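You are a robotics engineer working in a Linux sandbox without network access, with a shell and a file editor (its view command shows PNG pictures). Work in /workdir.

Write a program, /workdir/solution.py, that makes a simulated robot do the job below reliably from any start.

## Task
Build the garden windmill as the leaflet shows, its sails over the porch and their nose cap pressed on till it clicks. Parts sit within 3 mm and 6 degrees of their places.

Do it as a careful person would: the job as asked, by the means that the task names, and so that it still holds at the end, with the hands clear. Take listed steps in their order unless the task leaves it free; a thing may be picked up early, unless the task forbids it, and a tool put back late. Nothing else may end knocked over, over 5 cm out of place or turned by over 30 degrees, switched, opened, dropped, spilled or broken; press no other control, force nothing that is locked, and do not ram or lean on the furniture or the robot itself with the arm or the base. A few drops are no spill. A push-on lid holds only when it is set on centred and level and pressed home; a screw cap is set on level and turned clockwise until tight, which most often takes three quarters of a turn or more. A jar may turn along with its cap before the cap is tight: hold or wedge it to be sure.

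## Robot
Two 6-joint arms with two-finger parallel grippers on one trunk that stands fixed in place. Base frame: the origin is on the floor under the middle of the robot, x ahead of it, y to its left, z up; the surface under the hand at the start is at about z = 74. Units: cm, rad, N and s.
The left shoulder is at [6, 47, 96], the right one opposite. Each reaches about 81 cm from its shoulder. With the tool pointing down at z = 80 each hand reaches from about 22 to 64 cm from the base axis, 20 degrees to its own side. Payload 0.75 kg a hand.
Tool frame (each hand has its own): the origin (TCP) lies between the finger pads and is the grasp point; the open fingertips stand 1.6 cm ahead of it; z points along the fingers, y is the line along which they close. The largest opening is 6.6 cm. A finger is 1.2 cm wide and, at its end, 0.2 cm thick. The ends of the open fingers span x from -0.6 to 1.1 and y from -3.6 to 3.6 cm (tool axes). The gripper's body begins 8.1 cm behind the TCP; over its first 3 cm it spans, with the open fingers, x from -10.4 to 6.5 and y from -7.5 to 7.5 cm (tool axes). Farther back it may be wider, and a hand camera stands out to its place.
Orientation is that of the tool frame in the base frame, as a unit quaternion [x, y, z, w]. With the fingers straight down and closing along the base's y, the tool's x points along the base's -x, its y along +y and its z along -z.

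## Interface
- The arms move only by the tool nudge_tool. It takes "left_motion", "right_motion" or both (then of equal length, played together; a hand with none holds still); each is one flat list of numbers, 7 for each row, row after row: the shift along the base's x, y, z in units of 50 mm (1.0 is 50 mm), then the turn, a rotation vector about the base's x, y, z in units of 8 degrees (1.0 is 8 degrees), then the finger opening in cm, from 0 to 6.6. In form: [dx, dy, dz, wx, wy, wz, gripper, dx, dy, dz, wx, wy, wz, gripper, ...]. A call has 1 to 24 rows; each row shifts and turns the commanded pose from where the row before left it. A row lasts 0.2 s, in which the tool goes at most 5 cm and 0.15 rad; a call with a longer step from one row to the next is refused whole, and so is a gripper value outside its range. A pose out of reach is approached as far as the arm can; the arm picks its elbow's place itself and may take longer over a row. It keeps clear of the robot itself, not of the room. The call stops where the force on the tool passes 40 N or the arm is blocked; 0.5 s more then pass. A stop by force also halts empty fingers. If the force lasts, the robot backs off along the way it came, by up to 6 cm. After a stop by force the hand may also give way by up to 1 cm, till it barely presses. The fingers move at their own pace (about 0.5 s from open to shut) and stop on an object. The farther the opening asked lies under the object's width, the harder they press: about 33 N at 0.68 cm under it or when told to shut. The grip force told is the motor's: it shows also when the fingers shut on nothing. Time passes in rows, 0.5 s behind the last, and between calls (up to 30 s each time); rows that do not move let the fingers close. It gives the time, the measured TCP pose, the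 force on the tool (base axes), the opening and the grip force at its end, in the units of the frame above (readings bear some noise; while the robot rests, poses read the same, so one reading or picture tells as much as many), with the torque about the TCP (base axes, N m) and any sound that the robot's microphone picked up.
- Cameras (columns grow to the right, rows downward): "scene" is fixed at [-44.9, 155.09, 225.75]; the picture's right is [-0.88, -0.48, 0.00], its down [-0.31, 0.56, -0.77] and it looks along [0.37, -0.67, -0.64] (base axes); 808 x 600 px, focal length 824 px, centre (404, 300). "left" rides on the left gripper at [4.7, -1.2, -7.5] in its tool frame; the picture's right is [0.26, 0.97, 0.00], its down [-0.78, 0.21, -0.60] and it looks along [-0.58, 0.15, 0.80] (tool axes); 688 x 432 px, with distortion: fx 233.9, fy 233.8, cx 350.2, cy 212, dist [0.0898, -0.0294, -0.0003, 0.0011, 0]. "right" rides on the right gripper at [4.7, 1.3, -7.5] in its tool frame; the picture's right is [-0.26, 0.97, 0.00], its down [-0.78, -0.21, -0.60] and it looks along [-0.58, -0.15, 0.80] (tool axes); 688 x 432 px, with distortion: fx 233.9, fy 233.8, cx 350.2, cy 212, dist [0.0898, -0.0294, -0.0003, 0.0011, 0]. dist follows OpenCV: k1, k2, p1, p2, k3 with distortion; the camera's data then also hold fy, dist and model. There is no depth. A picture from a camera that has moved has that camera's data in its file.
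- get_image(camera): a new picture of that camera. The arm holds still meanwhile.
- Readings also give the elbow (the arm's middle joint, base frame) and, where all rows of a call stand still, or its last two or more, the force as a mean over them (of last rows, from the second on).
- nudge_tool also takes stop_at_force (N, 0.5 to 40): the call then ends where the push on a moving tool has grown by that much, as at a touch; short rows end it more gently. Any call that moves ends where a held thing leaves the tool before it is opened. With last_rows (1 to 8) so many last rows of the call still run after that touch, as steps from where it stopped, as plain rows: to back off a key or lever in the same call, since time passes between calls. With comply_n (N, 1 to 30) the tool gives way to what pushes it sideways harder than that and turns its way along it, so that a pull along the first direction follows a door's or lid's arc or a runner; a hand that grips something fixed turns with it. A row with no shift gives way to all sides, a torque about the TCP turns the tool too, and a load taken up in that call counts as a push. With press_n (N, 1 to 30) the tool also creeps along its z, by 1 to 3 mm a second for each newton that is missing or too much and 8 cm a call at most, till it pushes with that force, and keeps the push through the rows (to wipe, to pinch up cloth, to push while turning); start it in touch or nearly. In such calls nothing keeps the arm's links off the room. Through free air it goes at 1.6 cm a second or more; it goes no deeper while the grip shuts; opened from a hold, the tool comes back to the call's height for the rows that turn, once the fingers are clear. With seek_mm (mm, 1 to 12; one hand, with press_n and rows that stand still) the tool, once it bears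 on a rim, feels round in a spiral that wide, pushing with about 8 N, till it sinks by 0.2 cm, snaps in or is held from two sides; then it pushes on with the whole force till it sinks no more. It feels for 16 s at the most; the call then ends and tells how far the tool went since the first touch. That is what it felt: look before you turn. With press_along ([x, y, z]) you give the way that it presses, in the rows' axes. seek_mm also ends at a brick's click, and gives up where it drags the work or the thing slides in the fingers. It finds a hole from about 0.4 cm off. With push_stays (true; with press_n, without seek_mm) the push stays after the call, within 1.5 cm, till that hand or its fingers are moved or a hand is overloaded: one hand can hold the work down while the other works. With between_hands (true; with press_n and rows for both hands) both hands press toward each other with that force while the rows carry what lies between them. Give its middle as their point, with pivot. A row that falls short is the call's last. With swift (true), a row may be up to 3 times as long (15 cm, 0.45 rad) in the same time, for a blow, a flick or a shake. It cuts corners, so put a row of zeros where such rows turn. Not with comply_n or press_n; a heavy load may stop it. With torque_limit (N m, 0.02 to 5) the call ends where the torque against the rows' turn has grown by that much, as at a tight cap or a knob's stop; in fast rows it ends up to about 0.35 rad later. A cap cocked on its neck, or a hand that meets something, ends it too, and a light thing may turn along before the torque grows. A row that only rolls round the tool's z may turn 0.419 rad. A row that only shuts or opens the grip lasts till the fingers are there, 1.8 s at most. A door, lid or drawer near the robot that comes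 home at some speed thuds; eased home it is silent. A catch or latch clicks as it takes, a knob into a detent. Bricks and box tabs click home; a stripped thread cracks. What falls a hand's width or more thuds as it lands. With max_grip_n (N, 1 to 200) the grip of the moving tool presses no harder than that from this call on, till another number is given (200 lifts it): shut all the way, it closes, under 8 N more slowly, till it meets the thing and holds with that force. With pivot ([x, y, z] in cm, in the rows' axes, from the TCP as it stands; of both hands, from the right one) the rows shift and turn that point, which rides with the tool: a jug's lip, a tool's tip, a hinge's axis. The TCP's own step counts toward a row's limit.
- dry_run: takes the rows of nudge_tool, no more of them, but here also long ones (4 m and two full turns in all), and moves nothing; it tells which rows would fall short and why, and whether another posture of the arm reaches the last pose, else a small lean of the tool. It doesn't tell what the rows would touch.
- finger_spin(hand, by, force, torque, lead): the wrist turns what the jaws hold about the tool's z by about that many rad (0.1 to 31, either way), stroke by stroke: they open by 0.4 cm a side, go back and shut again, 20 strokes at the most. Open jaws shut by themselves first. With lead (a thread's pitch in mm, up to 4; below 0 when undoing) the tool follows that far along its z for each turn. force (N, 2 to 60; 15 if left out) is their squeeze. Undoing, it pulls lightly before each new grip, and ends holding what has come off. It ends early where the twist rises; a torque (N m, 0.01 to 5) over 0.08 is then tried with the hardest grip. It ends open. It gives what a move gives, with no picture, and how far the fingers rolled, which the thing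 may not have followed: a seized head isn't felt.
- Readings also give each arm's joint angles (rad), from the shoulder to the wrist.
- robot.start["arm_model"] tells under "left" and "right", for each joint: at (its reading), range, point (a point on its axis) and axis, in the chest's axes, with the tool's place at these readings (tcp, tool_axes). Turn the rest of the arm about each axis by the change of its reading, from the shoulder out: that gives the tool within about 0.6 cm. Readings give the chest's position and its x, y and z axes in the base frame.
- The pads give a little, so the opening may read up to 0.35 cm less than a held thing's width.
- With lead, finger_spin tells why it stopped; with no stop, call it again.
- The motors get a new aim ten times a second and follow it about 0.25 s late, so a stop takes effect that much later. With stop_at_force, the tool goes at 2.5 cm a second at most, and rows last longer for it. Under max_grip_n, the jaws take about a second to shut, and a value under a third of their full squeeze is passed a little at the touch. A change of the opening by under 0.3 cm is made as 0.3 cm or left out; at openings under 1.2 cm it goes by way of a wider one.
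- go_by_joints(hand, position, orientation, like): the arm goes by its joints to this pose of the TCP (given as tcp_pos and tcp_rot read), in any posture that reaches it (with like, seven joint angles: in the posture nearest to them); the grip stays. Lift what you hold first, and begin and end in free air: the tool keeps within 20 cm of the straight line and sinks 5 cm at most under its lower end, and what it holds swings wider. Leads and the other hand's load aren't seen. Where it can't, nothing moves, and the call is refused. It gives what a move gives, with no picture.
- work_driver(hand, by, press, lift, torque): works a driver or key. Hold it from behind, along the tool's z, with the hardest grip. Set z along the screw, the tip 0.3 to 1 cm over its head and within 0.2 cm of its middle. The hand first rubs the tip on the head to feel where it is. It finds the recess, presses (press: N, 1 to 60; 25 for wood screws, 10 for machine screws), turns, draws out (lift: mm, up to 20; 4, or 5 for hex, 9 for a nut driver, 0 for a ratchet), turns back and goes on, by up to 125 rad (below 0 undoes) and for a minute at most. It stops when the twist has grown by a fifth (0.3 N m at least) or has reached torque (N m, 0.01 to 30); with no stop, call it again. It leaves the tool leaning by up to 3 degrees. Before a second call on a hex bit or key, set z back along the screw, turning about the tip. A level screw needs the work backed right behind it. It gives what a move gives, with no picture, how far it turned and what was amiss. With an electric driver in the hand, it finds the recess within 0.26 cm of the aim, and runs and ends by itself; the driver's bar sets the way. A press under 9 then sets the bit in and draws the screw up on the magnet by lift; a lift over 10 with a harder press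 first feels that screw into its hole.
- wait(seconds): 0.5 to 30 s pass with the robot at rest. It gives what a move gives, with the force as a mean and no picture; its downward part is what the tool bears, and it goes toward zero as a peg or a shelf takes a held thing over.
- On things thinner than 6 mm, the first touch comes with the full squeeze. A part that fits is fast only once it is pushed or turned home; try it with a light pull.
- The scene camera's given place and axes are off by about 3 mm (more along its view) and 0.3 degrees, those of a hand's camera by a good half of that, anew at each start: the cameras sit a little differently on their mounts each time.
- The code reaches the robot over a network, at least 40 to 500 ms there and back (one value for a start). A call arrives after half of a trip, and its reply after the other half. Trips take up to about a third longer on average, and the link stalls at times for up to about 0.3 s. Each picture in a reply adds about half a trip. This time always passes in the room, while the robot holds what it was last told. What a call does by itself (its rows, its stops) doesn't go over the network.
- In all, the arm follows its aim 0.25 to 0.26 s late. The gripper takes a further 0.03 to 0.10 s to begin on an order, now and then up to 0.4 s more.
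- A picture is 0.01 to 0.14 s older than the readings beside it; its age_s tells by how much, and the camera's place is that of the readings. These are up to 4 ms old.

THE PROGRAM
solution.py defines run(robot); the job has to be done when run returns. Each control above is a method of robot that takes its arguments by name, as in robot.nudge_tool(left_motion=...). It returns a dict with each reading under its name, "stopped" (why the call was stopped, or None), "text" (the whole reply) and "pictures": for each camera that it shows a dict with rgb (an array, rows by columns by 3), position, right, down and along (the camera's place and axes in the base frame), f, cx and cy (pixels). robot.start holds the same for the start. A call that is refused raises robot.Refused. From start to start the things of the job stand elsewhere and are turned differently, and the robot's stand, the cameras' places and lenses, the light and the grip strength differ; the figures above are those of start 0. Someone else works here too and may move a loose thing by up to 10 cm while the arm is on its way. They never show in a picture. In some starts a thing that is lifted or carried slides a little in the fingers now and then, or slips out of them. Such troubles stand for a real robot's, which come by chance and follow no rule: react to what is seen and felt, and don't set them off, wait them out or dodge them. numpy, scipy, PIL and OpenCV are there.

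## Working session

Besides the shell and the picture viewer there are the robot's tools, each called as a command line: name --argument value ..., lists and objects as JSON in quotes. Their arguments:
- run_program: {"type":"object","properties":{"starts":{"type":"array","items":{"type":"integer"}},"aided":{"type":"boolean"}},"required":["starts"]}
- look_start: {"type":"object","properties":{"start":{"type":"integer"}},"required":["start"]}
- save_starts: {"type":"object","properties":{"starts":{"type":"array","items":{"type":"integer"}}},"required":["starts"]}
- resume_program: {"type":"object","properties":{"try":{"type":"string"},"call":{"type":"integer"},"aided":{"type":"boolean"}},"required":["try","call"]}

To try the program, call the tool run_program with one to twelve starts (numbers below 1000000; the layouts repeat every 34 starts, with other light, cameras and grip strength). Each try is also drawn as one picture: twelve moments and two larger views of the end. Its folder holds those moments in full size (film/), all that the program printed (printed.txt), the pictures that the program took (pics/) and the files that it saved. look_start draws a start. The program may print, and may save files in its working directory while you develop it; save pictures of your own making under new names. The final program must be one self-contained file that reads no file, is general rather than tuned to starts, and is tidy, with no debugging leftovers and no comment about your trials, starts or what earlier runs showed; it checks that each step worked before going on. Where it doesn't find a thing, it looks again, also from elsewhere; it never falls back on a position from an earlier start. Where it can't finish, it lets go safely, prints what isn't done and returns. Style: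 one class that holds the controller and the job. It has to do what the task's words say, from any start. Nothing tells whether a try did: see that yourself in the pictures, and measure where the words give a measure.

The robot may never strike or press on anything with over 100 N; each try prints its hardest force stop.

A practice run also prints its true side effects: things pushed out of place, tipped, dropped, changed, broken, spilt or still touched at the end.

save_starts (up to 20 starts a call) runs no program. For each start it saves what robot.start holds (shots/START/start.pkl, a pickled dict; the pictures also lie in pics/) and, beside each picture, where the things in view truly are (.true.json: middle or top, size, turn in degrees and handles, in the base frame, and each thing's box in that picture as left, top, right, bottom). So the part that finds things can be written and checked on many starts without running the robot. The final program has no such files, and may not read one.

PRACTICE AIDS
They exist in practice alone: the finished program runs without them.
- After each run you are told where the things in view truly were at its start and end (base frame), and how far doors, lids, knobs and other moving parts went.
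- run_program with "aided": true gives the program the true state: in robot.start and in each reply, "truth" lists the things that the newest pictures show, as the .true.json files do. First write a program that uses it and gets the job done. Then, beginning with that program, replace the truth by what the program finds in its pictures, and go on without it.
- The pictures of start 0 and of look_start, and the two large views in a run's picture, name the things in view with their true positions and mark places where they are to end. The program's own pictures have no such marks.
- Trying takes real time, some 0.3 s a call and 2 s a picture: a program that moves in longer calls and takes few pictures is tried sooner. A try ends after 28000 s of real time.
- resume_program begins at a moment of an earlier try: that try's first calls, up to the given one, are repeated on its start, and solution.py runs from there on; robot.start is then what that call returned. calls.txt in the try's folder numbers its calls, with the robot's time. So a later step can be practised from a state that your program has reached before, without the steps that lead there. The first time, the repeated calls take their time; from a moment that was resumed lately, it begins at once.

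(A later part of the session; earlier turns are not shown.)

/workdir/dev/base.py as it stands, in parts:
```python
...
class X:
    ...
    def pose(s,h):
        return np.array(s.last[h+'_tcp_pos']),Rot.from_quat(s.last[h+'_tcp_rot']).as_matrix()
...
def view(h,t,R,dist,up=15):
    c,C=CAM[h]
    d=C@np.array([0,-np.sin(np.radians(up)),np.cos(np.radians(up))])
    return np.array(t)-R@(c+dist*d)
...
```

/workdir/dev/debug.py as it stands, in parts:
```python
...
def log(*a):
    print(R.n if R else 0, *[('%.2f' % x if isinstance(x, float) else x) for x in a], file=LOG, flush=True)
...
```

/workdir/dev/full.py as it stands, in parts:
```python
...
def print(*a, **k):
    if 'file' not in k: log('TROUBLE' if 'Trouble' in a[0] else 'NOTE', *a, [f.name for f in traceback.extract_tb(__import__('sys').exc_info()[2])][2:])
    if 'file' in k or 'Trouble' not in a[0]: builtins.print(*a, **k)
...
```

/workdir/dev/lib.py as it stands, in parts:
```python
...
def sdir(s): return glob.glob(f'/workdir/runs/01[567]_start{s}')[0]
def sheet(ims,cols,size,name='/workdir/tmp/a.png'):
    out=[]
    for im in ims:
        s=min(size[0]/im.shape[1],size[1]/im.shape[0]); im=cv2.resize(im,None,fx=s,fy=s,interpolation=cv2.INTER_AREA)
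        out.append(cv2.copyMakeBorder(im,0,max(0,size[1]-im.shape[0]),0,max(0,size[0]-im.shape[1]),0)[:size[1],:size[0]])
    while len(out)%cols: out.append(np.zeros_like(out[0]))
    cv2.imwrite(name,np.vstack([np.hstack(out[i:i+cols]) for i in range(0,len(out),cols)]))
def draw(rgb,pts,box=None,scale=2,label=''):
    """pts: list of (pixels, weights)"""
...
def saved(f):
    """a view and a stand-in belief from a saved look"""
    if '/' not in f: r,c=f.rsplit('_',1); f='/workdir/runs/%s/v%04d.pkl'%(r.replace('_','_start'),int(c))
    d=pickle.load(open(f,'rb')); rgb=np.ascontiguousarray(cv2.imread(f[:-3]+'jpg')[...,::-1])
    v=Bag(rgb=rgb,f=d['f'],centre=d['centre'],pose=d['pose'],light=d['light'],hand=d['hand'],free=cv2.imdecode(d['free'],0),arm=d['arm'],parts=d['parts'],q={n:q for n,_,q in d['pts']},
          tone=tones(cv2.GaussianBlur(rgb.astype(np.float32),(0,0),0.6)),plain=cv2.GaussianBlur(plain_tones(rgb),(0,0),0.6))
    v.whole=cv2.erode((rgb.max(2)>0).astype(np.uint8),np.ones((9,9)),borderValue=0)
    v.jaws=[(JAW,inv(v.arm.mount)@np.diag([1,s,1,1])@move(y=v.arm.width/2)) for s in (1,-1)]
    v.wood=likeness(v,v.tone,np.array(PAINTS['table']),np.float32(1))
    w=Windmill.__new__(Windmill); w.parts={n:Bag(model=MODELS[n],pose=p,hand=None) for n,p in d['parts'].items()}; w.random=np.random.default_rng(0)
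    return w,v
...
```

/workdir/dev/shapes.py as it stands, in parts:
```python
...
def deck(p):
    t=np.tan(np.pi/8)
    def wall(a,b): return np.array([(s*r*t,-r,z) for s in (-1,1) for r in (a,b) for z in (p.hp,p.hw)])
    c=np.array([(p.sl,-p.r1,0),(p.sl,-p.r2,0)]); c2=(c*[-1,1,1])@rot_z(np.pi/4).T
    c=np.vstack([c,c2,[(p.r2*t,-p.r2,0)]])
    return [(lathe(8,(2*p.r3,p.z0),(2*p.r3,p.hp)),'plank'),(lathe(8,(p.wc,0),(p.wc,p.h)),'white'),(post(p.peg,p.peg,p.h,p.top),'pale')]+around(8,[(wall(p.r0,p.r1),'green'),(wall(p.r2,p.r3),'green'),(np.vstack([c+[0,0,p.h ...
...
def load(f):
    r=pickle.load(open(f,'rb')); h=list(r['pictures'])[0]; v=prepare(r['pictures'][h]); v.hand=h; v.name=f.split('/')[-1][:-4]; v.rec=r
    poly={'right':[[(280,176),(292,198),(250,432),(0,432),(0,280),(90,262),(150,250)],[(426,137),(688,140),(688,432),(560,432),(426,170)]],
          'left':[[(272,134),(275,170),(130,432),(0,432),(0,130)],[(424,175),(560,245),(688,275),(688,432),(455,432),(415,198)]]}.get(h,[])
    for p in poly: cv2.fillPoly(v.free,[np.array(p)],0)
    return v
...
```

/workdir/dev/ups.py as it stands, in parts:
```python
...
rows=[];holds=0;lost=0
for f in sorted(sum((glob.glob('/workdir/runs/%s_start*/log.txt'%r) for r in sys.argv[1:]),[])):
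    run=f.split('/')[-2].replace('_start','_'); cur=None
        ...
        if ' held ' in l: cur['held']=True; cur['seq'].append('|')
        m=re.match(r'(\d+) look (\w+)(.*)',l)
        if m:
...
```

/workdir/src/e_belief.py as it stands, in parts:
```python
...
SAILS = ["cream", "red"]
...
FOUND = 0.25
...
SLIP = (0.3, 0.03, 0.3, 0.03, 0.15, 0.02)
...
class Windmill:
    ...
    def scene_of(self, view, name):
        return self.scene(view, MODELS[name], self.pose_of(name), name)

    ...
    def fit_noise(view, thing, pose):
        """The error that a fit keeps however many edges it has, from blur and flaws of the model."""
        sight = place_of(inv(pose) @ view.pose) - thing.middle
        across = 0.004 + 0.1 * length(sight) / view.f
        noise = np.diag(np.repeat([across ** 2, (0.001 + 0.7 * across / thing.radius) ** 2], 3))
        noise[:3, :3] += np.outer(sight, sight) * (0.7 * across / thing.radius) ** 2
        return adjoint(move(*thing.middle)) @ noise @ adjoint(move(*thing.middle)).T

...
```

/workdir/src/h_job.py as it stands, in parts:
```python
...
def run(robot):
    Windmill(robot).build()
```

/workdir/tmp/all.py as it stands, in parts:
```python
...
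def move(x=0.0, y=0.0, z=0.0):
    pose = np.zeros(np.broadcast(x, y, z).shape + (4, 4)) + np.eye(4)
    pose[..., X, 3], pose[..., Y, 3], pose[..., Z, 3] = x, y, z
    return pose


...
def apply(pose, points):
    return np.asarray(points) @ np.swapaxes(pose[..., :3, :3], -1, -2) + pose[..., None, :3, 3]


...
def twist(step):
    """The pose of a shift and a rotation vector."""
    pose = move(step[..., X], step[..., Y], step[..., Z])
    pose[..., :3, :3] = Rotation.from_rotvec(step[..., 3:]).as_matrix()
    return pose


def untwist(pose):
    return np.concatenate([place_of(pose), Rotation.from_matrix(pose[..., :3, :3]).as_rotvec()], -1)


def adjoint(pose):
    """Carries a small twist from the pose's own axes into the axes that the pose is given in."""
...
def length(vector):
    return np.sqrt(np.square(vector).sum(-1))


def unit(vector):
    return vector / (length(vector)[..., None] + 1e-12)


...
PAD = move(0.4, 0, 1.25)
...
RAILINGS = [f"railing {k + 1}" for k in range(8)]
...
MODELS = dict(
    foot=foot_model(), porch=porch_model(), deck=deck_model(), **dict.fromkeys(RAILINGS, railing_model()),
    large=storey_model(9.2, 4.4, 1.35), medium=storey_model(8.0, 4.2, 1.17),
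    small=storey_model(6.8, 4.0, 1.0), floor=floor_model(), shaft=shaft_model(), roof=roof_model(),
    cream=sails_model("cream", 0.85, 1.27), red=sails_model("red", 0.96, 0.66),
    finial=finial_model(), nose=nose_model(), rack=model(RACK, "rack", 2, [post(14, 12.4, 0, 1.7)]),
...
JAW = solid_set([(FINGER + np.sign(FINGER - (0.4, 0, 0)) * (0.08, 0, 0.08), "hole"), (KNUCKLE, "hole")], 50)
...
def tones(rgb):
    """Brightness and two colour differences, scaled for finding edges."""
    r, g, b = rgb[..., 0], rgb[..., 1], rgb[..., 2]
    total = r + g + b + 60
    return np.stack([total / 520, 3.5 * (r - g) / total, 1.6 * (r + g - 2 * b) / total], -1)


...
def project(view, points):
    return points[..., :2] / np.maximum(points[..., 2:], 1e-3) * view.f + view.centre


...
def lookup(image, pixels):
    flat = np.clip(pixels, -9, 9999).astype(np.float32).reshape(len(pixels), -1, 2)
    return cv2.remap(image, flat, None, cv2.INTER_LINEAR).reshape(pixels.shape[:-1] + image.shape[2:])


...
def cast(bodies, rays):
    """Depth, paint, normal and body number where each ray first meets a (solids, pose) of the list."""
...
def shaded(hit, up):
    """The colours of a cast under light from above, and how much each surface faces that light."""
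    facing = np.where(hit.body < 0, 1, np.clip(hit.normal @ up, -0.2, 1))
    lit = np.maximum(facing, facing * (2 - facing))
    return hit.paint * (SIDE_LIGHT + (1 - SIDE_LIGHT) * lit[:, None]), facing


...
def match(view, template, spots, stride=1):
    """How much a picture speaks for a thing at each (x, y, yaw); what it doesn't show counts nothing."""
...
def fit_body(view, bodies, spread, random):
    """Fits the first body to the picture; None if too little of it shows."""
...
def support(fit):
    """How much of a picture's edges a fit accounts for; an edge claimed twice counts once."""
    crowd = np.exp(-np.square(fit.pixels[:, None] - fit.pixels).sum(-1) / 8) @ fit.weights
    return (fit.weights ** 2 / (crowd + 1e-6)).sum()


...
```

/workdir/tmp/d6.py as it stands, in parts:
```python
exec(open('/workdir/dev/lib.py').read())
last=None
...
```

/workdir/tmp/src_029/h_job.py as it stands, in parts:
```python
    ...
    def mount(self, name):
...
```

```bash
cd /workdir/dev && cat > zoom.py <<'EOF'
import cv2,numpy as np,pickle,sys
# zoom.py cols scale half RUN_START:name call[r]... : crops round a part
cols,sc,half=int(sys.argv[1]),float(sys.argv[2]),int(sys.argv[3]); ims=[]
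for a in sys.argv[4:]:
    if ':' in a: run,name=a.split(':'); name=name.replace('-',' '); continue
    f='/workdir/runs/%s/v%04d'%(run.replace('_','_start'),int(a.rstrip('r'))); d=pickle.load(open(f+'.pkl','rb'))
    uv,q=[(uv,q) for n,uv,q in d['pts'] if n==name][0]; c=((uv.min(0)+uv.max(0))/2).astype(int)-half
    im=cv2.copyMakeBorder(cv2.imread(f+'.jpg'),200,200,200,200,0)[c[1]+200:c[1]+200+2*half,c[0]+200:c[0]+200+2*half]
    im=cv2.resize(im,None,fx=sc,fy=sc,interpolation=cv2.INTER_CUBIC)
    if a[-1]!='r':
        for p in (uv-c+.5)*sc-.5: cv2.circle(im,tuple(int(round(v*16)) for v in p),18,(255,0,255),-1,cv2.LINE_AA,4)
    cv2.putText(im,'%s:%s q%d'%(run[4:],a,100*q),(3,16),0,.6,(0,255,0),2); ims.append(im)
while len(ims)%cols: ims.append(ims[0]*0)
cv2.imwrite('/workdir/tmp/a.png',np.vstack([np.hstack(ims[i:i+cols]) for i in range(0,len(ims),cols)]))
EOF
grep -hE "(upset|jump) railing" ../runs/040_start77/log.txt ../runs/041_start88/log.txt ../runs/040_start79/log.txt| cut -c1-80 | head -24
python zoom.py 6 4 36 041_93:railing-4 539r 539 560r 560 563r 563 041_82:railing-8 381r 381 386r 386 390r 390
```

```text
433 upset railing 2 1 [-0.1  -0.13  0.05 -0.03  0.01  0.01] 44.91 23.18
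441 upset railing 2 1 [-0.02 -0.11  0.05 -0.02  0.    0.01] 45.94 24.83
448 upset railing 2 1 [-0.01 -0.01  0.1  -0.01 -0.01  0.  ] 30.23 21.37
477 upset railing 7 1 [ 0.38 -0.18 -0.31 -0.06 -0.    0.  ] 26.52 14.87
481 upset railing 7 1 [-0.39  0.23  0.16  0.06  0.01 -0.  ] 33.05 13.43
492 upset railing 7 1 [ 0.11  0.09  0.21  0.02 -0.01  0.  ] 31.91 12.52
495 upset railing 7 0.30 [-0.02  0.02  0.01  0.    0.01 -0.  ] 15.94 10.20
498 upset railing 7 0.30 [ 0.48 -0.04  0.03 -0.   -0.05 -0.  ] 20.39 8.19
501 upset railing 7 1 [-0.39  0.03  0.06  0.01  0.04 -0.01] 17.70 9.57
538 upset railing 3 1 [-0.03 -0.07  0.05 -0.01  0.    0.  ] 28.16 20.76
286 upset railing 1 0.30 [ 0.01 -0.04 -0.31 -0.01 -0.   -0.  ] 30.32 14.80
290 upset railing 1 0.30 [-0.01 -0.08  0.26 -0.02 -0.   -0.  ] 27.16 19.40
354 upset railing 8 1 [-0.01  0.12  0.01  0.03  0.   -0.01] 51.00 35.73
367 upset railing 8 1 [ 0.01 -0.04  0.03 -0.01  0.   -0.  ] 34.83 26.24
434 upset railing 7 1 [ 0.13  0.14 -0.03  0.05 -0.03 -0.  ] 20.26 8.95
443 upset railing 7 1 [ 0.21  0.01 -0.24  0.   -0.07 -0.  ] 10.34 5.27
447 upset railing 7 1 [-0.28  0.09  0.11  0.03  0.08  0.  ] 17.58 9.48
469 jump railing 8 [ 0.04 -0.06 -0.27 -0.1  -0.05 -0.04]
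503 jump railing 8 [-0.09  0.12 -0.33 -0.05 -0.   -0.02]
510 jump railing 8 [-0.06 -0.1   0.18  0.02  0.07  0.02]
514 upset railing 8 0.30 [ 0.02  0.01 -0.08  0.01 -0.01  0.  ] 13.41 8.19
522 upset railing 8 1 [-0.2  -0.01 -0.07 -0.    0.08 -0.  ] 11.63 4.69
525 jump railing 8 [ 0.12 -0.05 -0.65 -0.08 -0.06 -0.01]
528 upset railing 8 0.30 [ 0.32  0.01 -0.13 -0.   -0.11 -0.02] 22.11 8.83
```

View /workdir/tmp/a.png

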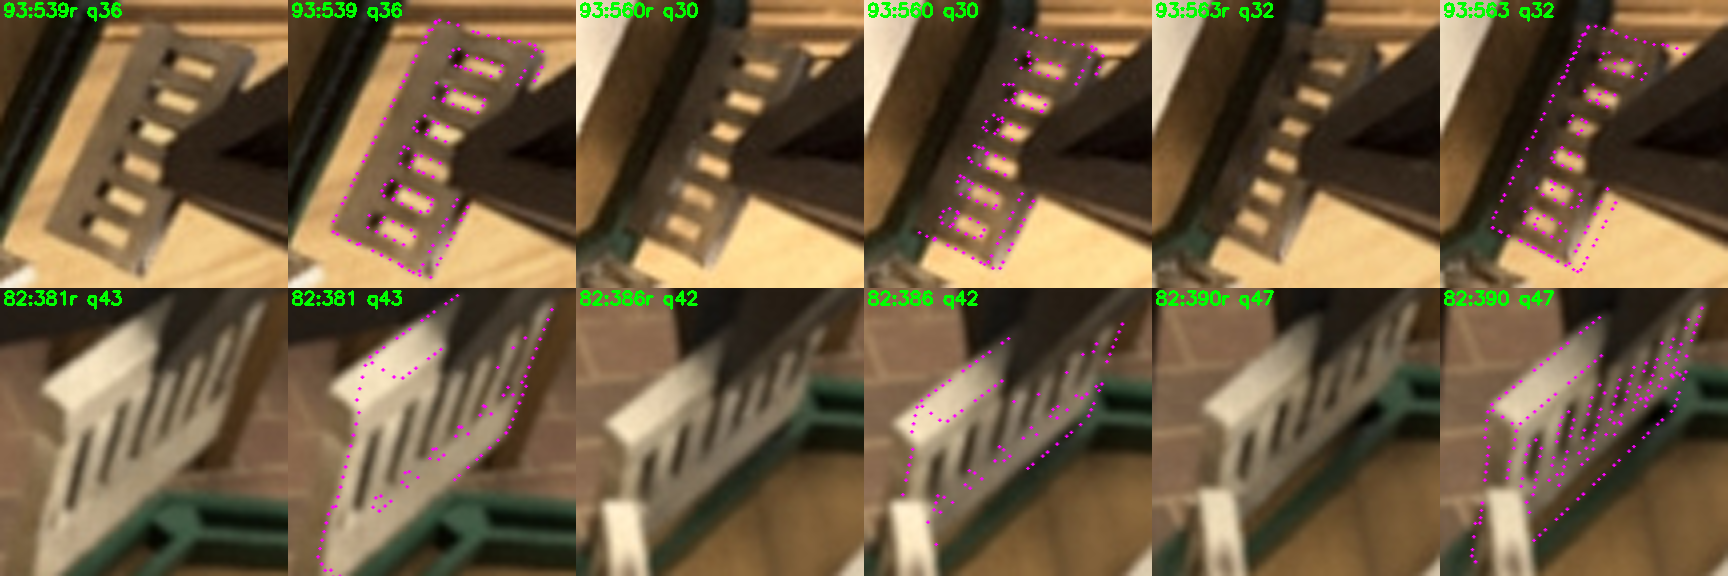

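```bash
cd /workdir/dev && python zoom.py 6 3 48 041_88:railing-1 281r 281 286r 286 290r 290 040_77:railing-7 472r 472 477r 477 481r 481 492r 492 498r 498 501r 501 040_79:railing-8 465r 465 469r 469 525r 525 2>&1 | tail -1; ls ../runs/041_start88 | grep -E "v02[78]..jpg" | tr '\n' ' '; ls ../runs/040_start77 | grep -E "v047..jpg"| tr '\n' ' '; ls ../runs/040_start79 | grep -E "v046..jpg"| tr '\n' ' '
```

```text
v0270.jpg v0274.jpg v0277.jpg v0279.jpg v0281.jpg v0282.jpg v0286.jpg v0287.jpg v0470.jpg v0472.jpg v0473.jpg v0477.jpg v0478.jpg v0461.jpg v0462.jpg v0465.jpg v0466.jpg v0469.jpg 
```

View /workdir/tmp/a.png

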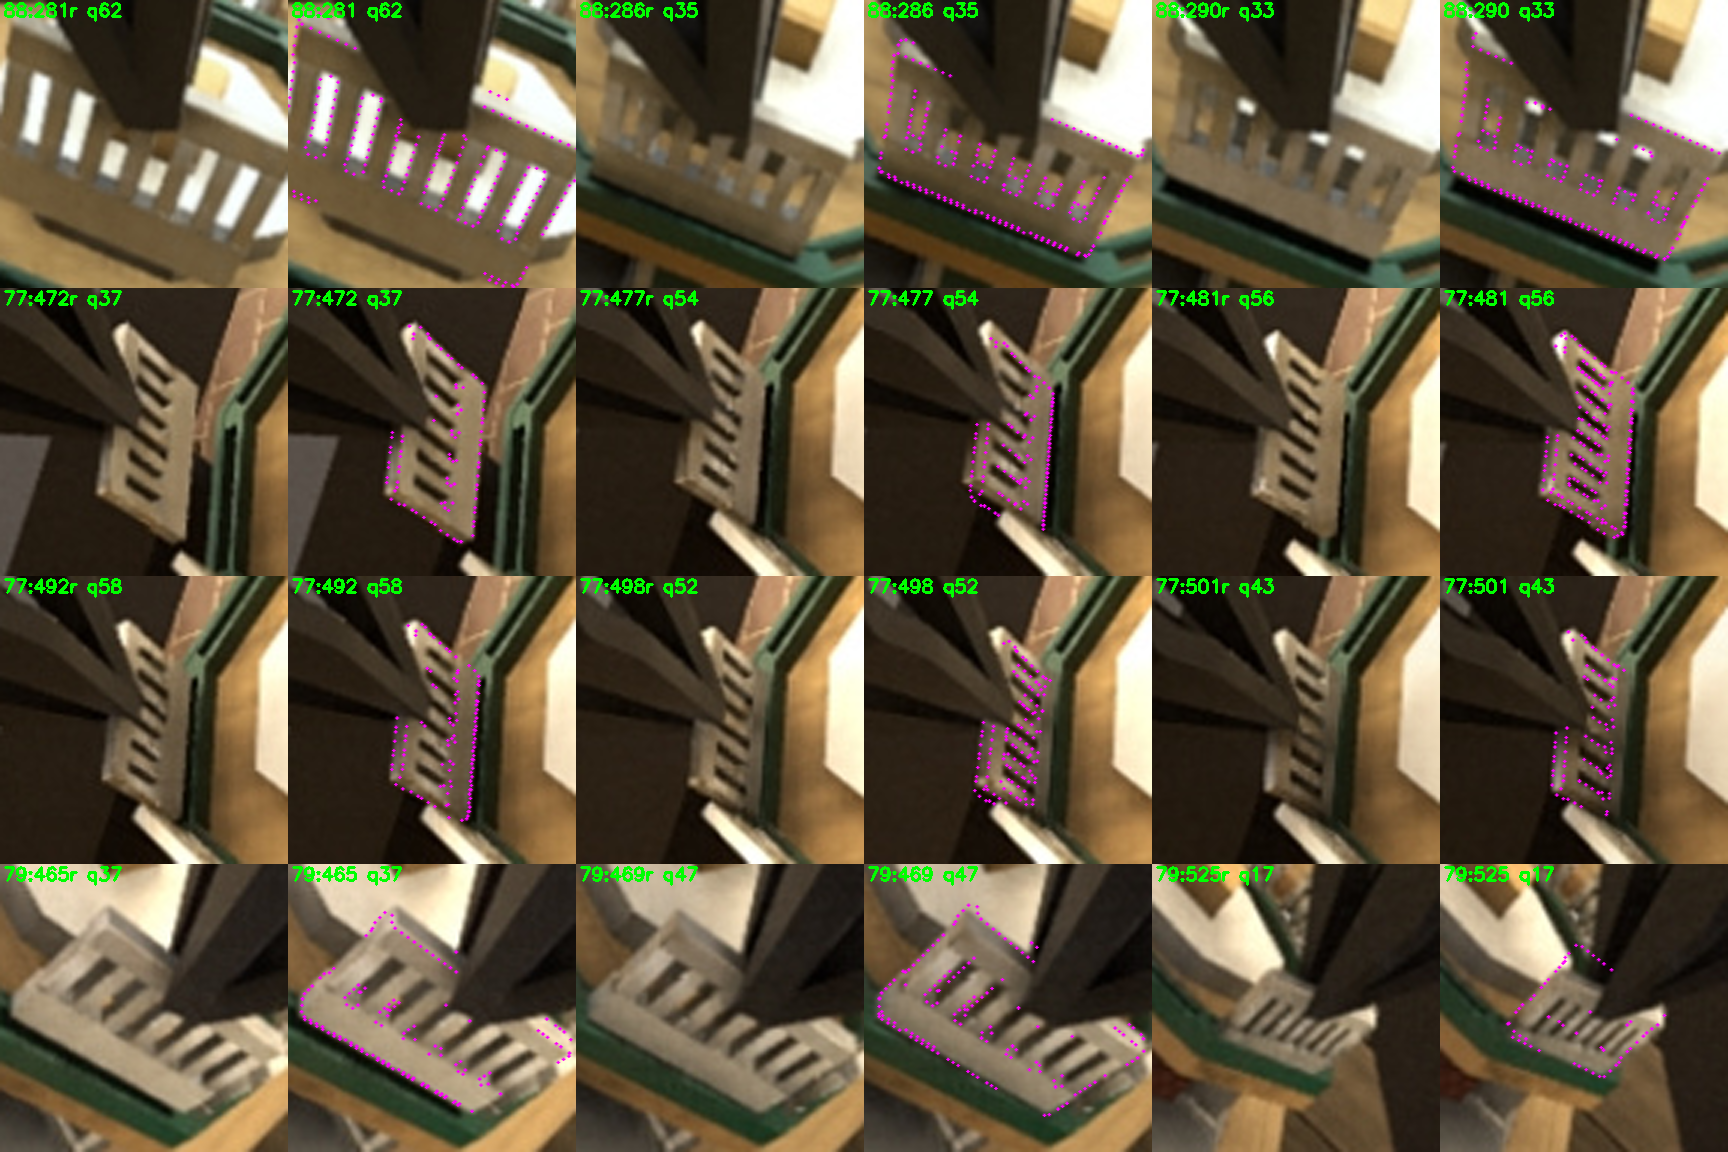

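```bash
cd /workdir && cat dev/debug.py | sed -n 1,80p; sed -n 1,40p src/b_models.py
```

```text
# ---- dev harness
import pickle, time, os, traceback
np.set_printoptions(precision=2, suppress=True, linewidth=220)
class Counted:
    def __init__(s, r, n=0): s.r, s.n, s.start, s.Refused, s.last = r, n, r.start, r.Refused, r.start
    truth = (); watch = ()
    def __getattr__(s, k):
        def f(**kw):
            s.n += 1
            out = getattr(s.r, k)(**kw)
            if k != 'get_image': s.last = out
            elif 'truth' in out: s.truth = out['truth']
            for l in out['text'].split('\n'):
                if k != 'get_image' and not l.startswith(('time', 'left_', 'right_', 'chest', 'left joints', 'right joints', 'stops so far')): log('NOTE', l[:160])
            return out
        return f
LOG = open('log.txt', 'w'); R = None
def log(*a):
    print(R.n if R else 0, *[('%.2f' % x if isinstance(x, float) else x) for x in a], file=LOG, flush=True)
Windmill.trace = lambda s, *a: (a[0] != 'cand' or R.n > 40) and log(*a)
_look, _snap = Windmill.look, Windmill.snap
def look(w, hand, *a, **k):
    v = _look(w, hand, *a, **k); v.pose = w.camera(hand)
    pts = [(n, visible_edges(v, w.scene_of(v, n)).pixels.astype(np.float32), f.quality) for n, f in v.fits.items() if f]
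    pickle.dump(dict(pts=pts, pose=v.pose, f=v.f, centre=v.centre, light=v.light, hand=hand, arm=Bag(**{**vars(w.arms[hand]),'view':None}), free=cv2.imencode('.png', v.free)[1],
                     parts={n: w.pose_of(n) for n in w.parts}), open('v%04d.pkl' % R.n, 'wb'))
    log('  look', hand, ' '.join('%s:%d' % (n[:3] + n[8:], f.quality * 100) for n, f in v.fits.items() if f))
    for n in R.watch:
        if n in w.parts and R.truth:
            m = w.parts[n].model; c = apply(w.pose_of(n), [(m.low + m.high) / 2])[0]; t = min(R.truth, key=lambda t: length(t['centre'] - c))
            if length(t['centre'] - c) < 2.5: log('    true', t['name'][-8:], t['centre'], t['yaw'], t['tilt'], t['foot_top_z'], 'err', c - t['centre'])
    return v
def snap(w, hand):
    v = _snap(w, hand); cv2.imwrite('v%04d.jpg' % R.n, v.rgb[..., ::-1], [cv2.IMWRITE_JPEG_QUALITY, 95, cv2.IMWRITE_JPEG_SAMPLING_FACTOR, cv2.IMWRITE_JPEG_SAMPLING_FACTOR_444]); return v
Windmill.look, Windmill.snap = look, snap
_edge = Windmill.edge_to; EDGE = open('edge.txt', 'w')
def edge(w, hand, joints, *a):
    arm = w.arms[hand]; start, before = arm.joints.copy(), arm.aim.copy(); out = _edge(w, hand, joints, *a)
    print(R.n, hand, (arm.load or 'none').split()[0], traceback.extract_stack()[-2].name, *['%.5f' % x for x in np.r_[start, joints, arm.joints, before, arm.aim, R.last[hand + '_wrist_force'], R.last[hand + '_moment']]], file=EDGE, flush=True); return out
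Windmill.edge_to = edge
_drive = Windmill.drive; PUSH = open('push.txt', 'w')
def drive(w, **aims):
    try: return _drive(w, **aims)
    finally:
        for h in aims:
            a = w.arms[h]
            if a.push.any(): print(R.n, h, *['%.4f' % x for x in np.r_[a.joints, np.array(aims[h])[-1], a.push, R.last[h + '_wrist_force'], R.last[h + '_moment']]], file=PUSH, flush=True)
Windmill.drive = drive
def save(w, tag):
    d = {k: v for k, v in vars(w).items() if k != 'robot' and not callable(v)}
    d['parts'] = {n: Bag(**{**vars(p), 'model': None, 'seat': p.seat and next((('SEATS', k) for k in SEATS if SEATS[k] is p.seat), 'HOLDERS')}) for n, p in w.parts.items()}
    pickle.dump((R.n, d), open('state%04d.pkl' % R.n, 'wb')); log('=====', tag, 'cpu', round(time.process_time()))
def begin(robot, resume=None):
    global R
    R = Counted(robot)
    if not resume or 'arm_model' in robot.start and robot.start.get('time', 1) == 0: return Windmill(R)
    if isinstance(resume, list):
        def miss(f):
            arms = pickle.load(open(f, 'rb'))[1]['arms']
            if 'left_tcp_pos' in robot.start: return sum(length(place_of(SHOULDERS[h] @ joint_frames(arms[h].joints)[-1]) - robot.start[h + '_tcp_pos']) for h in HANDS)
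            return sum(length(place_of(SHOULDERS[h] @ joint_frames(arms[h].joints)[-1] @ arms[h].told_mount) - p['position']) for h, p in robot.start['pictures'].items() if h in HANDS)
        resume = min(['/workdir/runs/%s_start%s/state%04d.pkl' % (*r.split('_')[:2], int(r.split('_')[2])) for r in resume], key=miss)
    R.which = int(resume.split('_start')[1].split('/')[0])
    w = Windmill.__new__(Windmill); R.n, d = pickle.load(open(resume, 'rb')); vars(w).update(d); w.robot = R
    w.failures = getattr(w, 'failures', [])
    for a in w.arms.values(): a.push = np.resize(a.push, 6)
    for n, p in w.parts.items():
        if hasattr(p, 'seated'): p.seat = 'SEATS' if p.seated else 'HOLDERS' if p.on in FIXTURES else None; del p.seated
        p.model, p.seat = MODELS[n], p.seat and (SEATS[p.seat[1]] if isinstance(p.seat, tuple) else globals()[p.seat][n])
    return w
# ---------------------------------------------------------------- solid models

PAINTS = dict(
    table=(217, 177, 113), green=(96, 130, 93), brick=(235, 140, 100), slab=(188, 180, 152),
    white=(295, 290, 262), pale=(278, 236, 150), thatch=(194, 160, 98), tar=(100, 92, 78),
    red=(250, 95, 70), cream=(255, 243, 197), yellow=(295, 238, 90), rack=(146, 111, 68),
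    block=(195, 148, 92), iron=(80, 72, 62), plank=(228, 183, 107), door=(96, 130, 93), hole=(45, 40, 32),
    frame=(252, 248, 214), paper=(330, 330, 310))
SIDE_LIGHT = np.array([0.52, 0.46, 0.39])


def box(x0, x1, y0, y1, z0, z1):
    return np.array([(x, y, z) for x in (x0, x1) for y in (y0, y1) for z in (z0, z1)], float)


def post(width, depth, z0, z1):
    return box(-width / 2, width / 2, -depth / 2, depth / 2, z0, z1)


def stub(width, depth, z0, z1):
    """A post with a bevelled top."""
    return np.vstack([post(width, depth, z0, z1 - 0.22), post(width - 0.3, depth - 0.3, z0, z1)[1::2]])


def lathe(sides, *rings):
    """Corners of a solid with a regular section; each ring is a width across flats and a height."""
    angles = (np.arange(sides) + 0.5) * 2 * np.pi / sides
    scale = 0.5 / np.cos(np.pi / sides)
    return np.array([(w * scale * np.cos(a), w * scale * np.sin(a), z) for w, z in rings for a in angles])


def prism(outline, y0, y1):
    return np.array([(x, y, z) for y in (y0, y1) for x, z in outline], float)


def around(times, shapes):
    return [(apply(spin(Z, k * 2 * np.pi / times), corners), paint)
            for k in range(times) for corners, paint in shapes]
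```

```bash
cd /workdir
cat > dev/heldset.py <<'EOF'
# builds tmp/held.pkl : watch pictures of held parts
exec(open('/workdir/dev/lib.py').read()); import re
holds=[]
for f in sorted(sum((glob.glob('/workdir/runs/%s_start*/log.txt'%r) for r in sys.argv[1:]),[])):
    d=os.path.dirname(f); cur=None; last=None
    for l in open(f):
        l=re.sub(' +',' ',l)
        m=re.match(r'(\d+) plan (.*) to (\w+) skew \S+ (\w+)',l)
        if m: cur=Bag(run=d.split('/')[-1].replace('_start','_'),name=m[2],hand=m[4],pics=[],H0=None,call=int(m[1])); continue
        if not cur: continue
        m=re.match(r'(\d+) held',l)
        if m and cur.H0 is None:
            o=pickle.load(open(d+'/v%04d.pkl'%int(m[1]),'rb')); cur.H0=inv(o['pose'])@o['parts'][cur.name]
        m=re.match(r'(\d+) look (\w+)',l)
        if m:
            c=int(m[1])
            if m[2]==cur.hand and last==c-1 and cur.H0 is not None:
                o,v=(pickle.load(open(d+'/v%04d.pkl'%k,'rb')) for k in (c,c-1))
                if o['arm'].load==cur.name:
                    H=inv(o['pose'])@o['parts'][cur.name]
                    cur.pics.append(Bag(call=c-1,rel=inv(v['pose'])@v['parts'][cur.name]@inv(H),H=H,mount=o['arm'].mount,width=o['arm'].width))
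            last=c if m[2]!=cur.hand else None
        if re.match(r'\d+ (left|TROUBLE) ',l):
            if cur.pics: holds.append(cur)
            cur=None
pickle.dump(holds,open('/workdir/tmp/held.pkl','wb'))
import collections; print(collections.Counter(h.name.split()[0] for h in holds),sum(len(h.pics) for h in holds))
EOF
python dev/heldset.py 040 041
cat > dev/heldbench.py <<'EOF'
# heldbench.py TAG [patchfile...] : fits held railings from the grip pose and from made-up slides
exec(open('/workdir/dev/lib.py').read())
tag=sys.argv[1]; KIND=os.environ.get('KIND','railing'); PER=int(os.environ.get('PER',4))
def decide(v,bodies,spread,upset,rnd):
    fit=fit_body(v,bodies,spread,rnd)
    for scale in (0.3,1,1):
        root=adjoint(upset[1])*upset[0]*scale
        other=fit_body(v,bodies,spread+root@root.T,rnd)
        if other and other.quality>0.32 and (not fit or support(other)>1.25*support(fit)+2): fit=other
    return fit
for f in sys.argv[2:]: exec(open(f).read() if f.endswith('.py') else f)
def load(h,p):
    w,v=saved('%s_%d'%(h.run,p.call)); v.jaws+=[(JAW,p.rel@inv(p.mount)@np.diag([1,s,1,1])@move(y=p.width/2)) for s in (1,-1)]
    return w,v
def dev(h,p,A,B):
    c=MODELS[h.name].bulk.corners if h.name in RAILINGS else MODELS[h.name].corners*(.1,.1,1) if h.name in SAILS else MODELS[h.name].corners
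    a,b=apply(p.rel@A,c),apply(p.rel@B,c); return length(np.cross(a-b,unit(a))).max()
def one(k):
    h=holds[k]; out=[]; rs=np.random.default_rng(k)
    for i in sorted(set(np.linspace(0,len(h.pics)-1,PER).round().astype(int))):
        p=h.pics[i]; w,v=load(h,p); ref=REF.get((h.run,h.call),h.H0); res=[]
        axes=inv(p.mount@ref)@PAD; a=rs.uniform(0,2*np.pi); r=rs.uniform(.15,.45)
        slide=axes@twist(np.array([r*np.cos(a),0,r*np.sin(a),0,rs.uniform(-.12,.12),0]))@inv(axes)
        for H in (ref,ref@slide):
            w.parts[h.name].pose=v.pose@p.rel@H; ax=inv(p.mount@H)@PAD; root=adjoint(ax)*(.04,.04,.04,.015,.01,.005)
            fit=decide(v,w.scene_of(v,h.name),root@root.T+w.fit_noise(v,MODELS[h.name],w.parts[h.name].pose),(SLIP,ax),w.random)
            res.append((H@twist(fit.step) if fit and fit.quality>FOUND else H,fit.quality if fit else 0))
        out.append((i,res))
    return out
holds=[h for h in pickle.load(open('/workdir/tmp/held.pkl','rb')) if h.name.split()[0] in KIND.split(',')]
REF=pickle.load(open('/workdir/tmp/heldref.pkl','rb')) if os.path.exists('/workdir/tmp/heldref.pkl') else {}
if __name__=='__main__' and tag!='-':
    import multiprocessing as mp; t=time.time()
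    with mp.Pool(2) as P: R=P.map(one,range(len(holds)),4)
    pickle.dump(R,open('/workdir/tmp/held_%s.pkl'%tag,'wb'))
    E=np.array([[dev(h,h.pics[i],H,REF.get((h.run,h.call),h.H0)) for H,q in res]+[q for H,q in res]+[i==0] for h,r in zip(holds,R) for i,res in r])
    for n,s in (('first',E[:,4]>0),('later',E[:,4]==0)):
        e=E[s]; print(tag,n,len(e),*['| %s med %.3f >.15 %.1f%% >.3 %.1f%% q %.2f lost %.1f%%'%(m,np.median(e[:,j]),100*(e[:,j]>.15).mean(),100*(e[:,j]>.3).mean(),np.median(e[:,2+j]),100*(e[:,2+j]<FOUND).mean()) for j,m in enumerate(('still','slid'))],'%ds'%(time.time()-t))
    if os.environ.get('SETREF'):
        for h,r in zip(holds,R):
            C=[(H,q) for i,res in r for H,q in res]+[(p.H,.2) for p in h.pics[:8]]
            best=max(C,key=lambda a:sum(q*np.exp(-(dev(h,h.pics[0],a[0],H)/.12)**2) for H,q in C))[0]
            near=[untwist(inv(best)@H) for H,q in C if dev(h,h.pics[0],best,H)<.15]
            REF[h.run,h.call]=best@twist(np.median(near,0))
        pickle.dump(REF,open('/workdir/tmp/heldref.pkl','wb'))
EOF
SETREF=1 python dev/heldbench.py base; python dev/heldbench.py base
```

```text
Counter({'railing': 185, 'deck': 24, 'cream': 22, 'red': 22, 'nose': 22, 'small': 16, 'floor': 16, 'medium': 12, 'roof': 10, 'shaft': 2, 'porch': 2}) 2467
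base first 185 | still med 0.035 >.15 2.7% >.3 1.6% q 0.35 lost 18.9% | slid med 0.169 >.15 51.4% >.3 37.3% q 0.33 lost 37.3% 56s
base later 548 | still med 0.046 >.15 4.6% >.3 2.0% q 0.36 lost 10.0% | slid med 0.142 >.15 48.2% >.3 33.2% q 0.34 lost 28.8% 56s
base first 185 | still med 0.020 >.15 0.0% >.3 0.0% q 0.34 lost 18.9% | slid med 0.098 >.15 42.7% >.3 34.6% q 0.33 lost 35.7% 55s
base later 548 | still med 0.030 >.15 1.1% >.3 0.7% q 0.36 lost 9.7% | slid med 0.105 >.15 43.8% >.3 32.8% q 0.34 lost 27.7% 55s
```

```bash
cd /workdir && cat > tmp/v1.py <<'EOF'
P=Bag(gap=.8,either=.6,sig=.3,due=.4,outer=.15,floor=0.0)
def visible_edges(view, bodies):
    thing, pose = bodies[0]
    points, tangents = apply(pose, thing.points), thing.tangents @ pose[:3, :3].T
    flat = points[:, :2] / np.maximum(points[:, 2:], 1e-3)
    along = tangents[:, :2] - flat * tangents[:, 2:]
    span = length(along) * 0.16 * view.f / np.maximum(points[:, Z], 1e-3)
    span *= (points[:, Z] > 2) & (lookup(view.free, project(view, points)) > 0)
    pitch = max(2.5, span.sum() / 900)
    used = np.flatnonzero(np.diff(np.cumsum(span) // pitch, prepend=0))
    used = used[cast(bodies, np.c_[flat[used], np.ones(len(used))]).depth > 0.998 * points[used, Z] - 0.03]
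    points, flat, along = points[used], flat[used], unit(along[used])
    normals = np.c_[-along[:, 1], along[:, 0]]
    beside = np.vstack([flat + pixels / view.f * normals for pixels in (-1.5, -0.05, 0.05, 1.5)])
    hit = cast(bodies, np.c_[beside, np.ones(len(beside))])
    due = np.split(tones(np.minimum(shaded(hit, view.pose[Z, :3])[0] * view.light, 270)), 4)
    paint, normal, body = (np.split(values, 4) for values in (hit.paint, hit.normal, hit.body))
    step = (due[3] + due[2] - due[1] - due[0]) / 2
    smooth = (paint[1] == paint[2]).all(1) & ((normal[1] * normal[2]).sum(1) > 0.85)
    outline = (body[1] != body[2]) & (body[0] != body[3]) if P.gap else (body[0] != body[3]) & ~smooth
    shows = (((due[3] - due[0]) * (due[2] - due[1])).sum(1) > 0.005) & ~smooth | outline
    points, normals, outline = points[shows], normals[shows], outline[shows]
    slope = np.c_[normals, -(normals * flat[shows]).sum(1)] * view.f / points[:, 2:] @ pose[:3, :3]
    size=np.square(step[shows]).sum(1)
    return Bag(pixels=project(view, points), normals=normals, step=step[shows], level=(due[1] + due[2])[shows, 0] / 2,
               outer=np.maximum(P.outer*(np.minimum(body[1], body[2])[shows] < 0), outline*(P.floor+P.either/(1+size/P.sig**2)))/.15, due=np.clip(size / 0.05, P.due*outline, 1),
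               shadowed=np.interp(length(points), (13, 20), (0.7, 0.2)), motion=np.c_[slope, np.cross(apply(inv(pose), points), slope)])
EOF
export PER=2; python dev/heldbench.py base; python dev/heldbench.py v1 tmp/v1.py; python dev/heldbench.py v1b tmp/v1.py 'P.floor=.4'
```

```text
base first 185 | still med 0.020 >.15 0.0% >.3 0.0% q 0.34 lost 18.9% | slid med 0.098 >.15 42.7% >.3 34.6% q 0.33 lost 35.7% 27s
base later 183 | still med 0.027 >.15 2.2% >.3 1.6% q 0.37 lost 10.4% | slid med 0.122 >.15 47.5% >.3 35.5% q 0.34 lost 29.0% 27s
v1 first 185 | still med 0.021 >.15 0.5% >.3 0.5% q 0.38 lost 14.1% | slid med 0.064 >.15 35.7% >.3 26.5% q 0.36 lost 28.6% 27s
v1 later 183 | still med 0.027 >.15 1.1% >.3 0.5% q 0.39 lost 7.1% | slid med 0.080 >.15 37.7% >.3 26.8% q 0.37 lost 18.6% 27s
v1b first 185 | still med 0.026 >.15 2.2% >.3 1.1% q 0.44 lost 1.6% | slid med 0.046 >.15 17.8% >.3 12.4% q 0.42 lost 10.3% 26s
v1b later 183 | still med 0.031 >.15 2.2% >.3 1.6% q 0.46 lost 1.1% | slid med 0.066 >.15 25.1% >.3 17.5% q 0.44 lost 6.6% 26s
```

```bash
cd /workdir && cat > tmp/v2.py <<'EOF'
P.ratio=1.25; P.scales=(0.3,1,1); P.score=lambda f:support(f); P.add=2
def decide(v,bodies,spread,upset,rnd):
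    fit=fit_body(v,bodies,spread,rnd); least=P.ratio*P.score(fit)+P.add if fit else 0
    for scale in P.scales:
        root=adjoint(upset[1])*upset[0]*scale
        other=fit_body(v,bodies,spread+root@root.T,rnd)
        if other and other.quality>0.32 and P.score(other)>least: fit,least=other,P.score(other)
    return fit
EOF
export PER=2; python dev/heldbench.py v2 tmp/v1.py tmp/v2.py 'P.floor=.4;P.scales=(.3,1,1,1,1,1)' ; python dev/heldbench.py v2b tmp/v1.py tmp/v2.py 'P.floor=.4;P.ratio=1.1;P.add=1'; python dev/heldbench.py v2c tmp/v1.py tmp/v2.py 'P.floor=.8;P.either=.2';  python dev/heldbench.py v2d tmp/v1.py tmp/v2.py 'P.floor=.4;P.gap=0'
```

```text
v2 first 185 | still med 0.026 >.15 2.2% >.3 1.1% q 0.44 lost 1.6% | slid med 0.046 >.15 17.8% >.3 12.4% q 0.43 lost 10.3% 47s
v2 later 183 | still med 0.032 >.15 3.3% >.3 2.2% q 0.46 lost 0.5% | slid med 0.067 >.15 24.6% >.3 18.0% q 0.45 lost 6.6% 47s
v2b first 185 | still med 0.026 >.15 2.2% >.3 1.1% q 0.44 lost 1.6% | slid med 0.043 >.15 15.7% >.3 13.0% q 0.44 lost 8.6% 25s
v2b later 183 | still med 0.032 >.15 3.3% >.3 2.2% q 0.46 lost 1.1% | slid med 0.061 >.15 16.4% >.3 11.5% q 0.46 lost 4.4% 25s
v2c first 185 | still med 0.027 >.15 2.2% >.3 1.6% q 0.47 lost 0.5% | slid med 0.046 >.15 15.1% >.3 9.7% q 0.46 lost 4.9% 23s
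v2c later 183 | still med 0.033 >.15 2.7% >.3 2.2% q 0.49 lost 0.5% | slid med 0.066 >.15 20.2% >.3 14.8% q 0.48 lost 2.7% 23s
v2d first 185 | still med 0.031 >.15 1.6% >.3 1.1% q 0.45 lost 1.1% | slid med 0.057 >.15 23.8% >.3 17.3% q 0.44 lost 4.9% 27s
v2d later 183 | still med 0.033 >.15 1.1% >.3 0.5% q 0.47 lost 1.1% | slid med 0.075 >.15 31.1% >.3 23.0% q 0.45 lost 6.6% 27s
```

```bash
cd /workdir && cat > dev/heldshow.py <<'EOF'
import sys; T,J,OFF=sys.argv[1],int(sys.argv[2]),int(sys.argv[3]); sys.argv=['x','-']+sys.argv[4:]
exec(open('/workdir/dev/heldbench.py').read())
R=pickle.load(open('/workdir/tmp/held_%s.pkl'%T,'rb')); ims=[]
bad=[(h,h.pics[i],res[J]) for h,r in zip(holds,R) for i,res in r if dev(h,h.pics[i],res[J][0],REF[h.run,h.call])>.2]
print(len(bad))
for h,p,(H,q) in bad[OFF::max(1,len(bad)//12)][:12]:
    w,v=load(h,p); ref=REF[h.run,h.call]; uv=project(v,apply(p.rel@ref,MODELS[h.name].corners)); c=uv.mean(0); r=np.ptp(uv,axis=0).max()*.6+3
    box=np.r_[np.maximum(c-r,0),np.minimum(c+r,(688,432))].astype(int)
    for k,A in enumerate((ref,H)):
        w.parts[h.name].pose=v.pose@p.rel@A; e=visible_edges(v,w.scene_of(v,h.name))
        f=fit_body(v,w.scene_of(v,h.name),np.eye(6)*1e-5,w.random)
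        ims.append(draw(v.rgb,[(e.pixels,np.zeros(len(e.pixels)))],box,270/(2*r),('%s:%d '%(h.run[4:],p.call) if k==0 else '')+('%d %d'%(support(f),100*f.quality) if f else '')))
sheet(ims,6,(270,270))
EOF
python dev/heldshow.py v2c 1 0 tmp/v1.py tmp/v2.py 'P.floor=.8;P.either=.2'
```

```text
57
```

View /workdir/tmp/a.png

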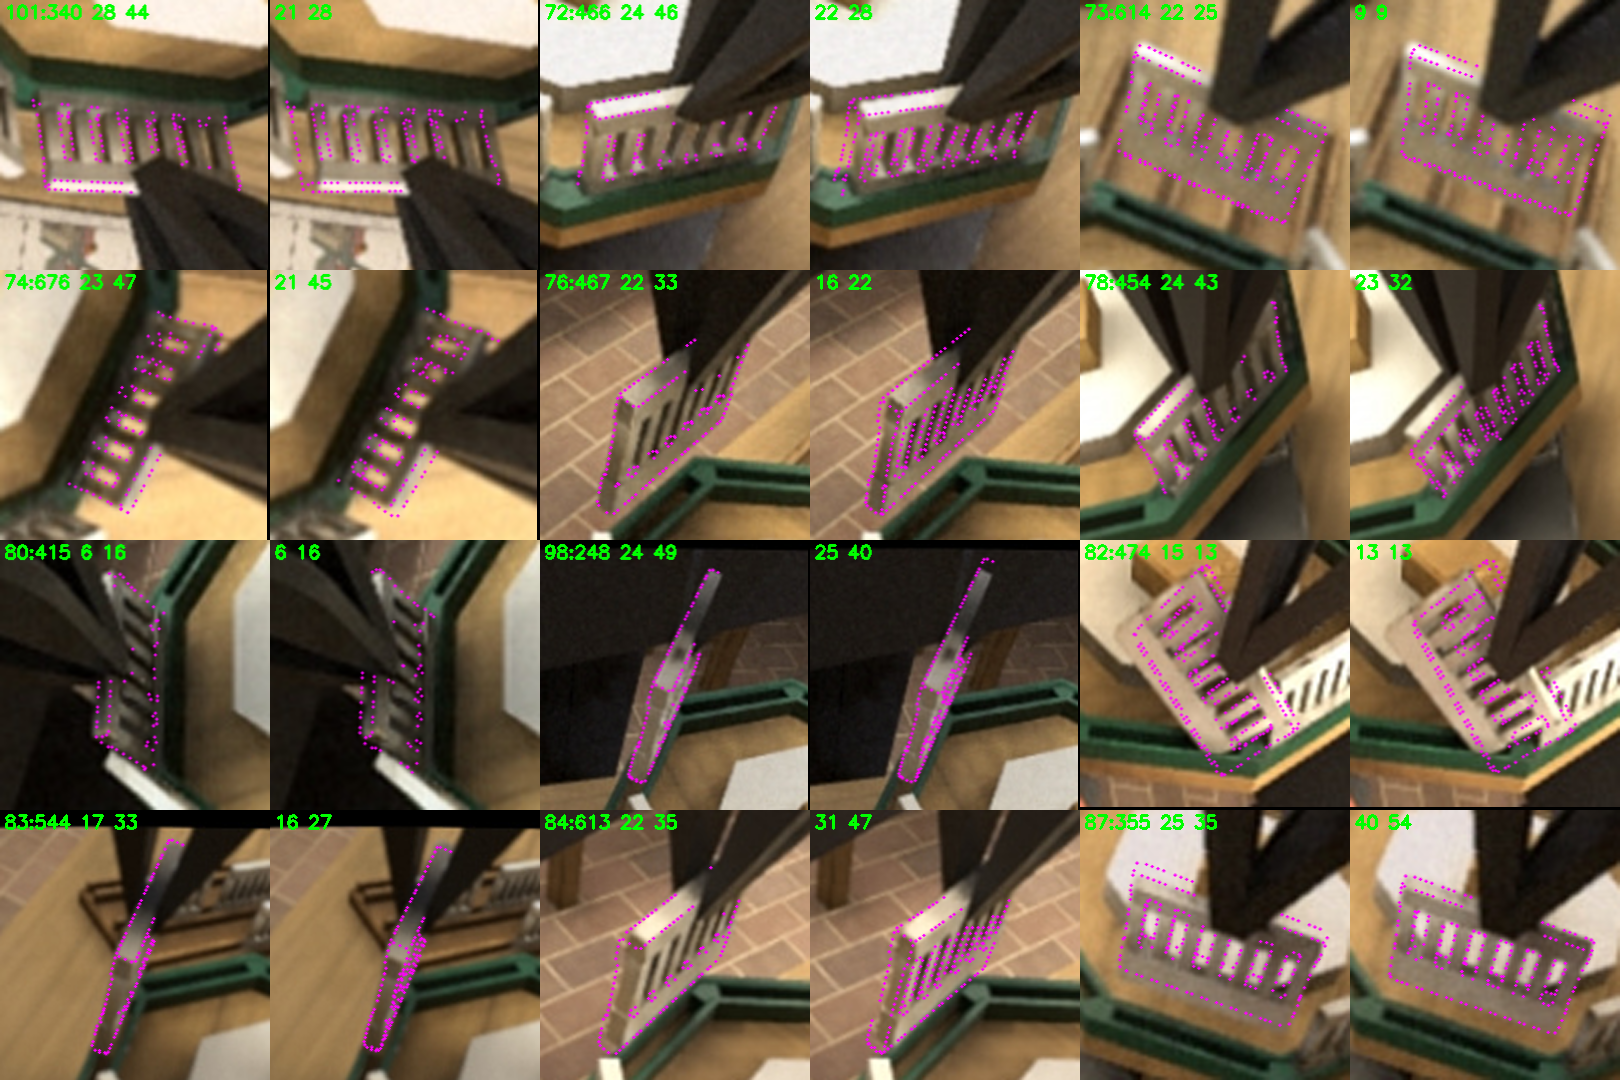

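```bash
cd /workdir && sed -n 41,112p src/b_models.py; grep -n "railing_model" src/*.py
```

```text
def mirrored(shapes):
    return [(corners * (side, 1, 1), paint) for side in (1, -1) for corners, paint in shapes]


def solid_set(shapes, spacing):
    """Face planes and points along the edges of a union of convex, painted solids."""
    planes, points, tangents = [], [], []
    for corners, _ in shapes:
        faces = ConvexHull(corners).equations
        faces = faces[np.unique(faces.round(4) + 0.0, axis=0, return_index=True)[1]]
        on_face = (np.abs(corners @ faces[:, :3].T + faces[:, 3]) < 1e-3).astype(int)
        planes.append(faces)
        for a, b in corners[np.argwhere(np.triu(on_face @ on_face.T, 1) >= 2)]:
            count = max(1, round(length(b - a) / spacing))
            points += [a + (b - a) * (k + 0.5) / count for k in range(count)]
            tangents += [unit(b - a)] * count
    counts = [len(faces) for faces in planes]
    corners = np.vstack([corners for corners, _ in shapes])
    solids = Bag(shapes=shapes, planes=np.vstack(planes), first=np.cumsum([0] + counts[:-1]),
                 owner=np.repeat(np.arange(len(shapes)), counts), corners=corners,
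                 low=corners.min(0), high=corners.max(0),
                 paints=np.array([PAINTS[paint] for _, paint in shapes], float))
    outside = distance_to(solids, np.array(points)) > -1e-3
    solids.points, solids.tangents = np.array(points)[outside], np.array(tangents)[outside]
    return solids


def distance_to(solids, points):
    """A lower bound of each point's distance from the solids; below zero inside."""
    heights = points @ solids.planes[:, :3].T + solids.planes[:, 3]
    return np.maximum.reduceat(heights, solids.first, axis=1).min(1)


def model(shapes, key, turns=1, bulk=None, grips=()):
    """A thing: its looks, the paint that gives it away, its symmetry, its bulk and where to hold it."""
    thing = solid_set(shapes, 0.16)
    thing.key, thing.turns, thing.grips, thing.templates = key, turns, grips, {}
    thing.likes = spin(Z, np.arange(turns) * 2 * np.pi / turns)
    thing.bulk = solid_set([(corners, key) for corners in bulk] if bulk else shapes, 1.2)
    thing.radius, thing.middle = length(thing.corners[:, :2]).max(), (thing.low + thing.high) / 2
    thing.weight = 0.006 * sum(ConvexHull(corners).volume for corners, _ in shapes)
    return thing


def grip(across, width, depth, tilts, at=(0, 0), spare=1.4, cost=0.0):
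    """Jaws closing at these headings, fingertips down to this height, the tool leaning by these angles."""
    return [Bag(pose=upright(*at, depth + 0.3 * np.cos(t) + 0.5 * abs(np.sin(t)), a * DEG) @ spin(Y, np.pi + t) @ inv(PAD),
                width=width, skew=0, opening=min(width + spare, WIDEST), cost=cost + (abs(t) - abs(tilts[0]) * DEG) ** 2)
            for a in across for t in np.multiply(tilts, DEG)]


def cocking(grip, opening):
    """By how much a part must be turned between the jaws to keep them this far open."""
    angles = np.linspace(0, 0.7, 15)
    return np.interp(opening + 0.05, grip.width / np.cos(angles) + np.tan(angles), angles)


PAD = move(0.4, 0, 1.25)
WIDEST = 6.6
BY_X, BY_Y = (90, 270), (0, 180)
LEANS = (0, 10, -10, 20, -20, 30, -30, 40, -40, 50, -50, 60, -60)


def pegged(shapes, height, key, turns, bulk):
    peg = stub(3, 3, height, height + 1.41)
    return model(shapes + [(peg, "pale")], key, turns, bulk + [peg], grip(BY_X + BY_Y, 3.0, height + 0.25, LEANS))


def foot_model():
    slab, body = stub(15, 15, 0, 1.42), lathe(8, (9.6, 1.42), (9.6, 5.79))
    frame = mirrored([(box(1.37, 1.69, -6.75, -4.7, 1.42, 1.91), "frame")])
    frame.append((box(-1.69, 1.69, -7.09, -6.75, 1.42, 1.91), "frame"))
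src/b_models.py:135:def railing_model():
src/b_models.py:204:    foot=foot_model(), porch=porch_model(), deck=deck_model(), **dict.fromkeys(RAILINGS, railing_model()),
```

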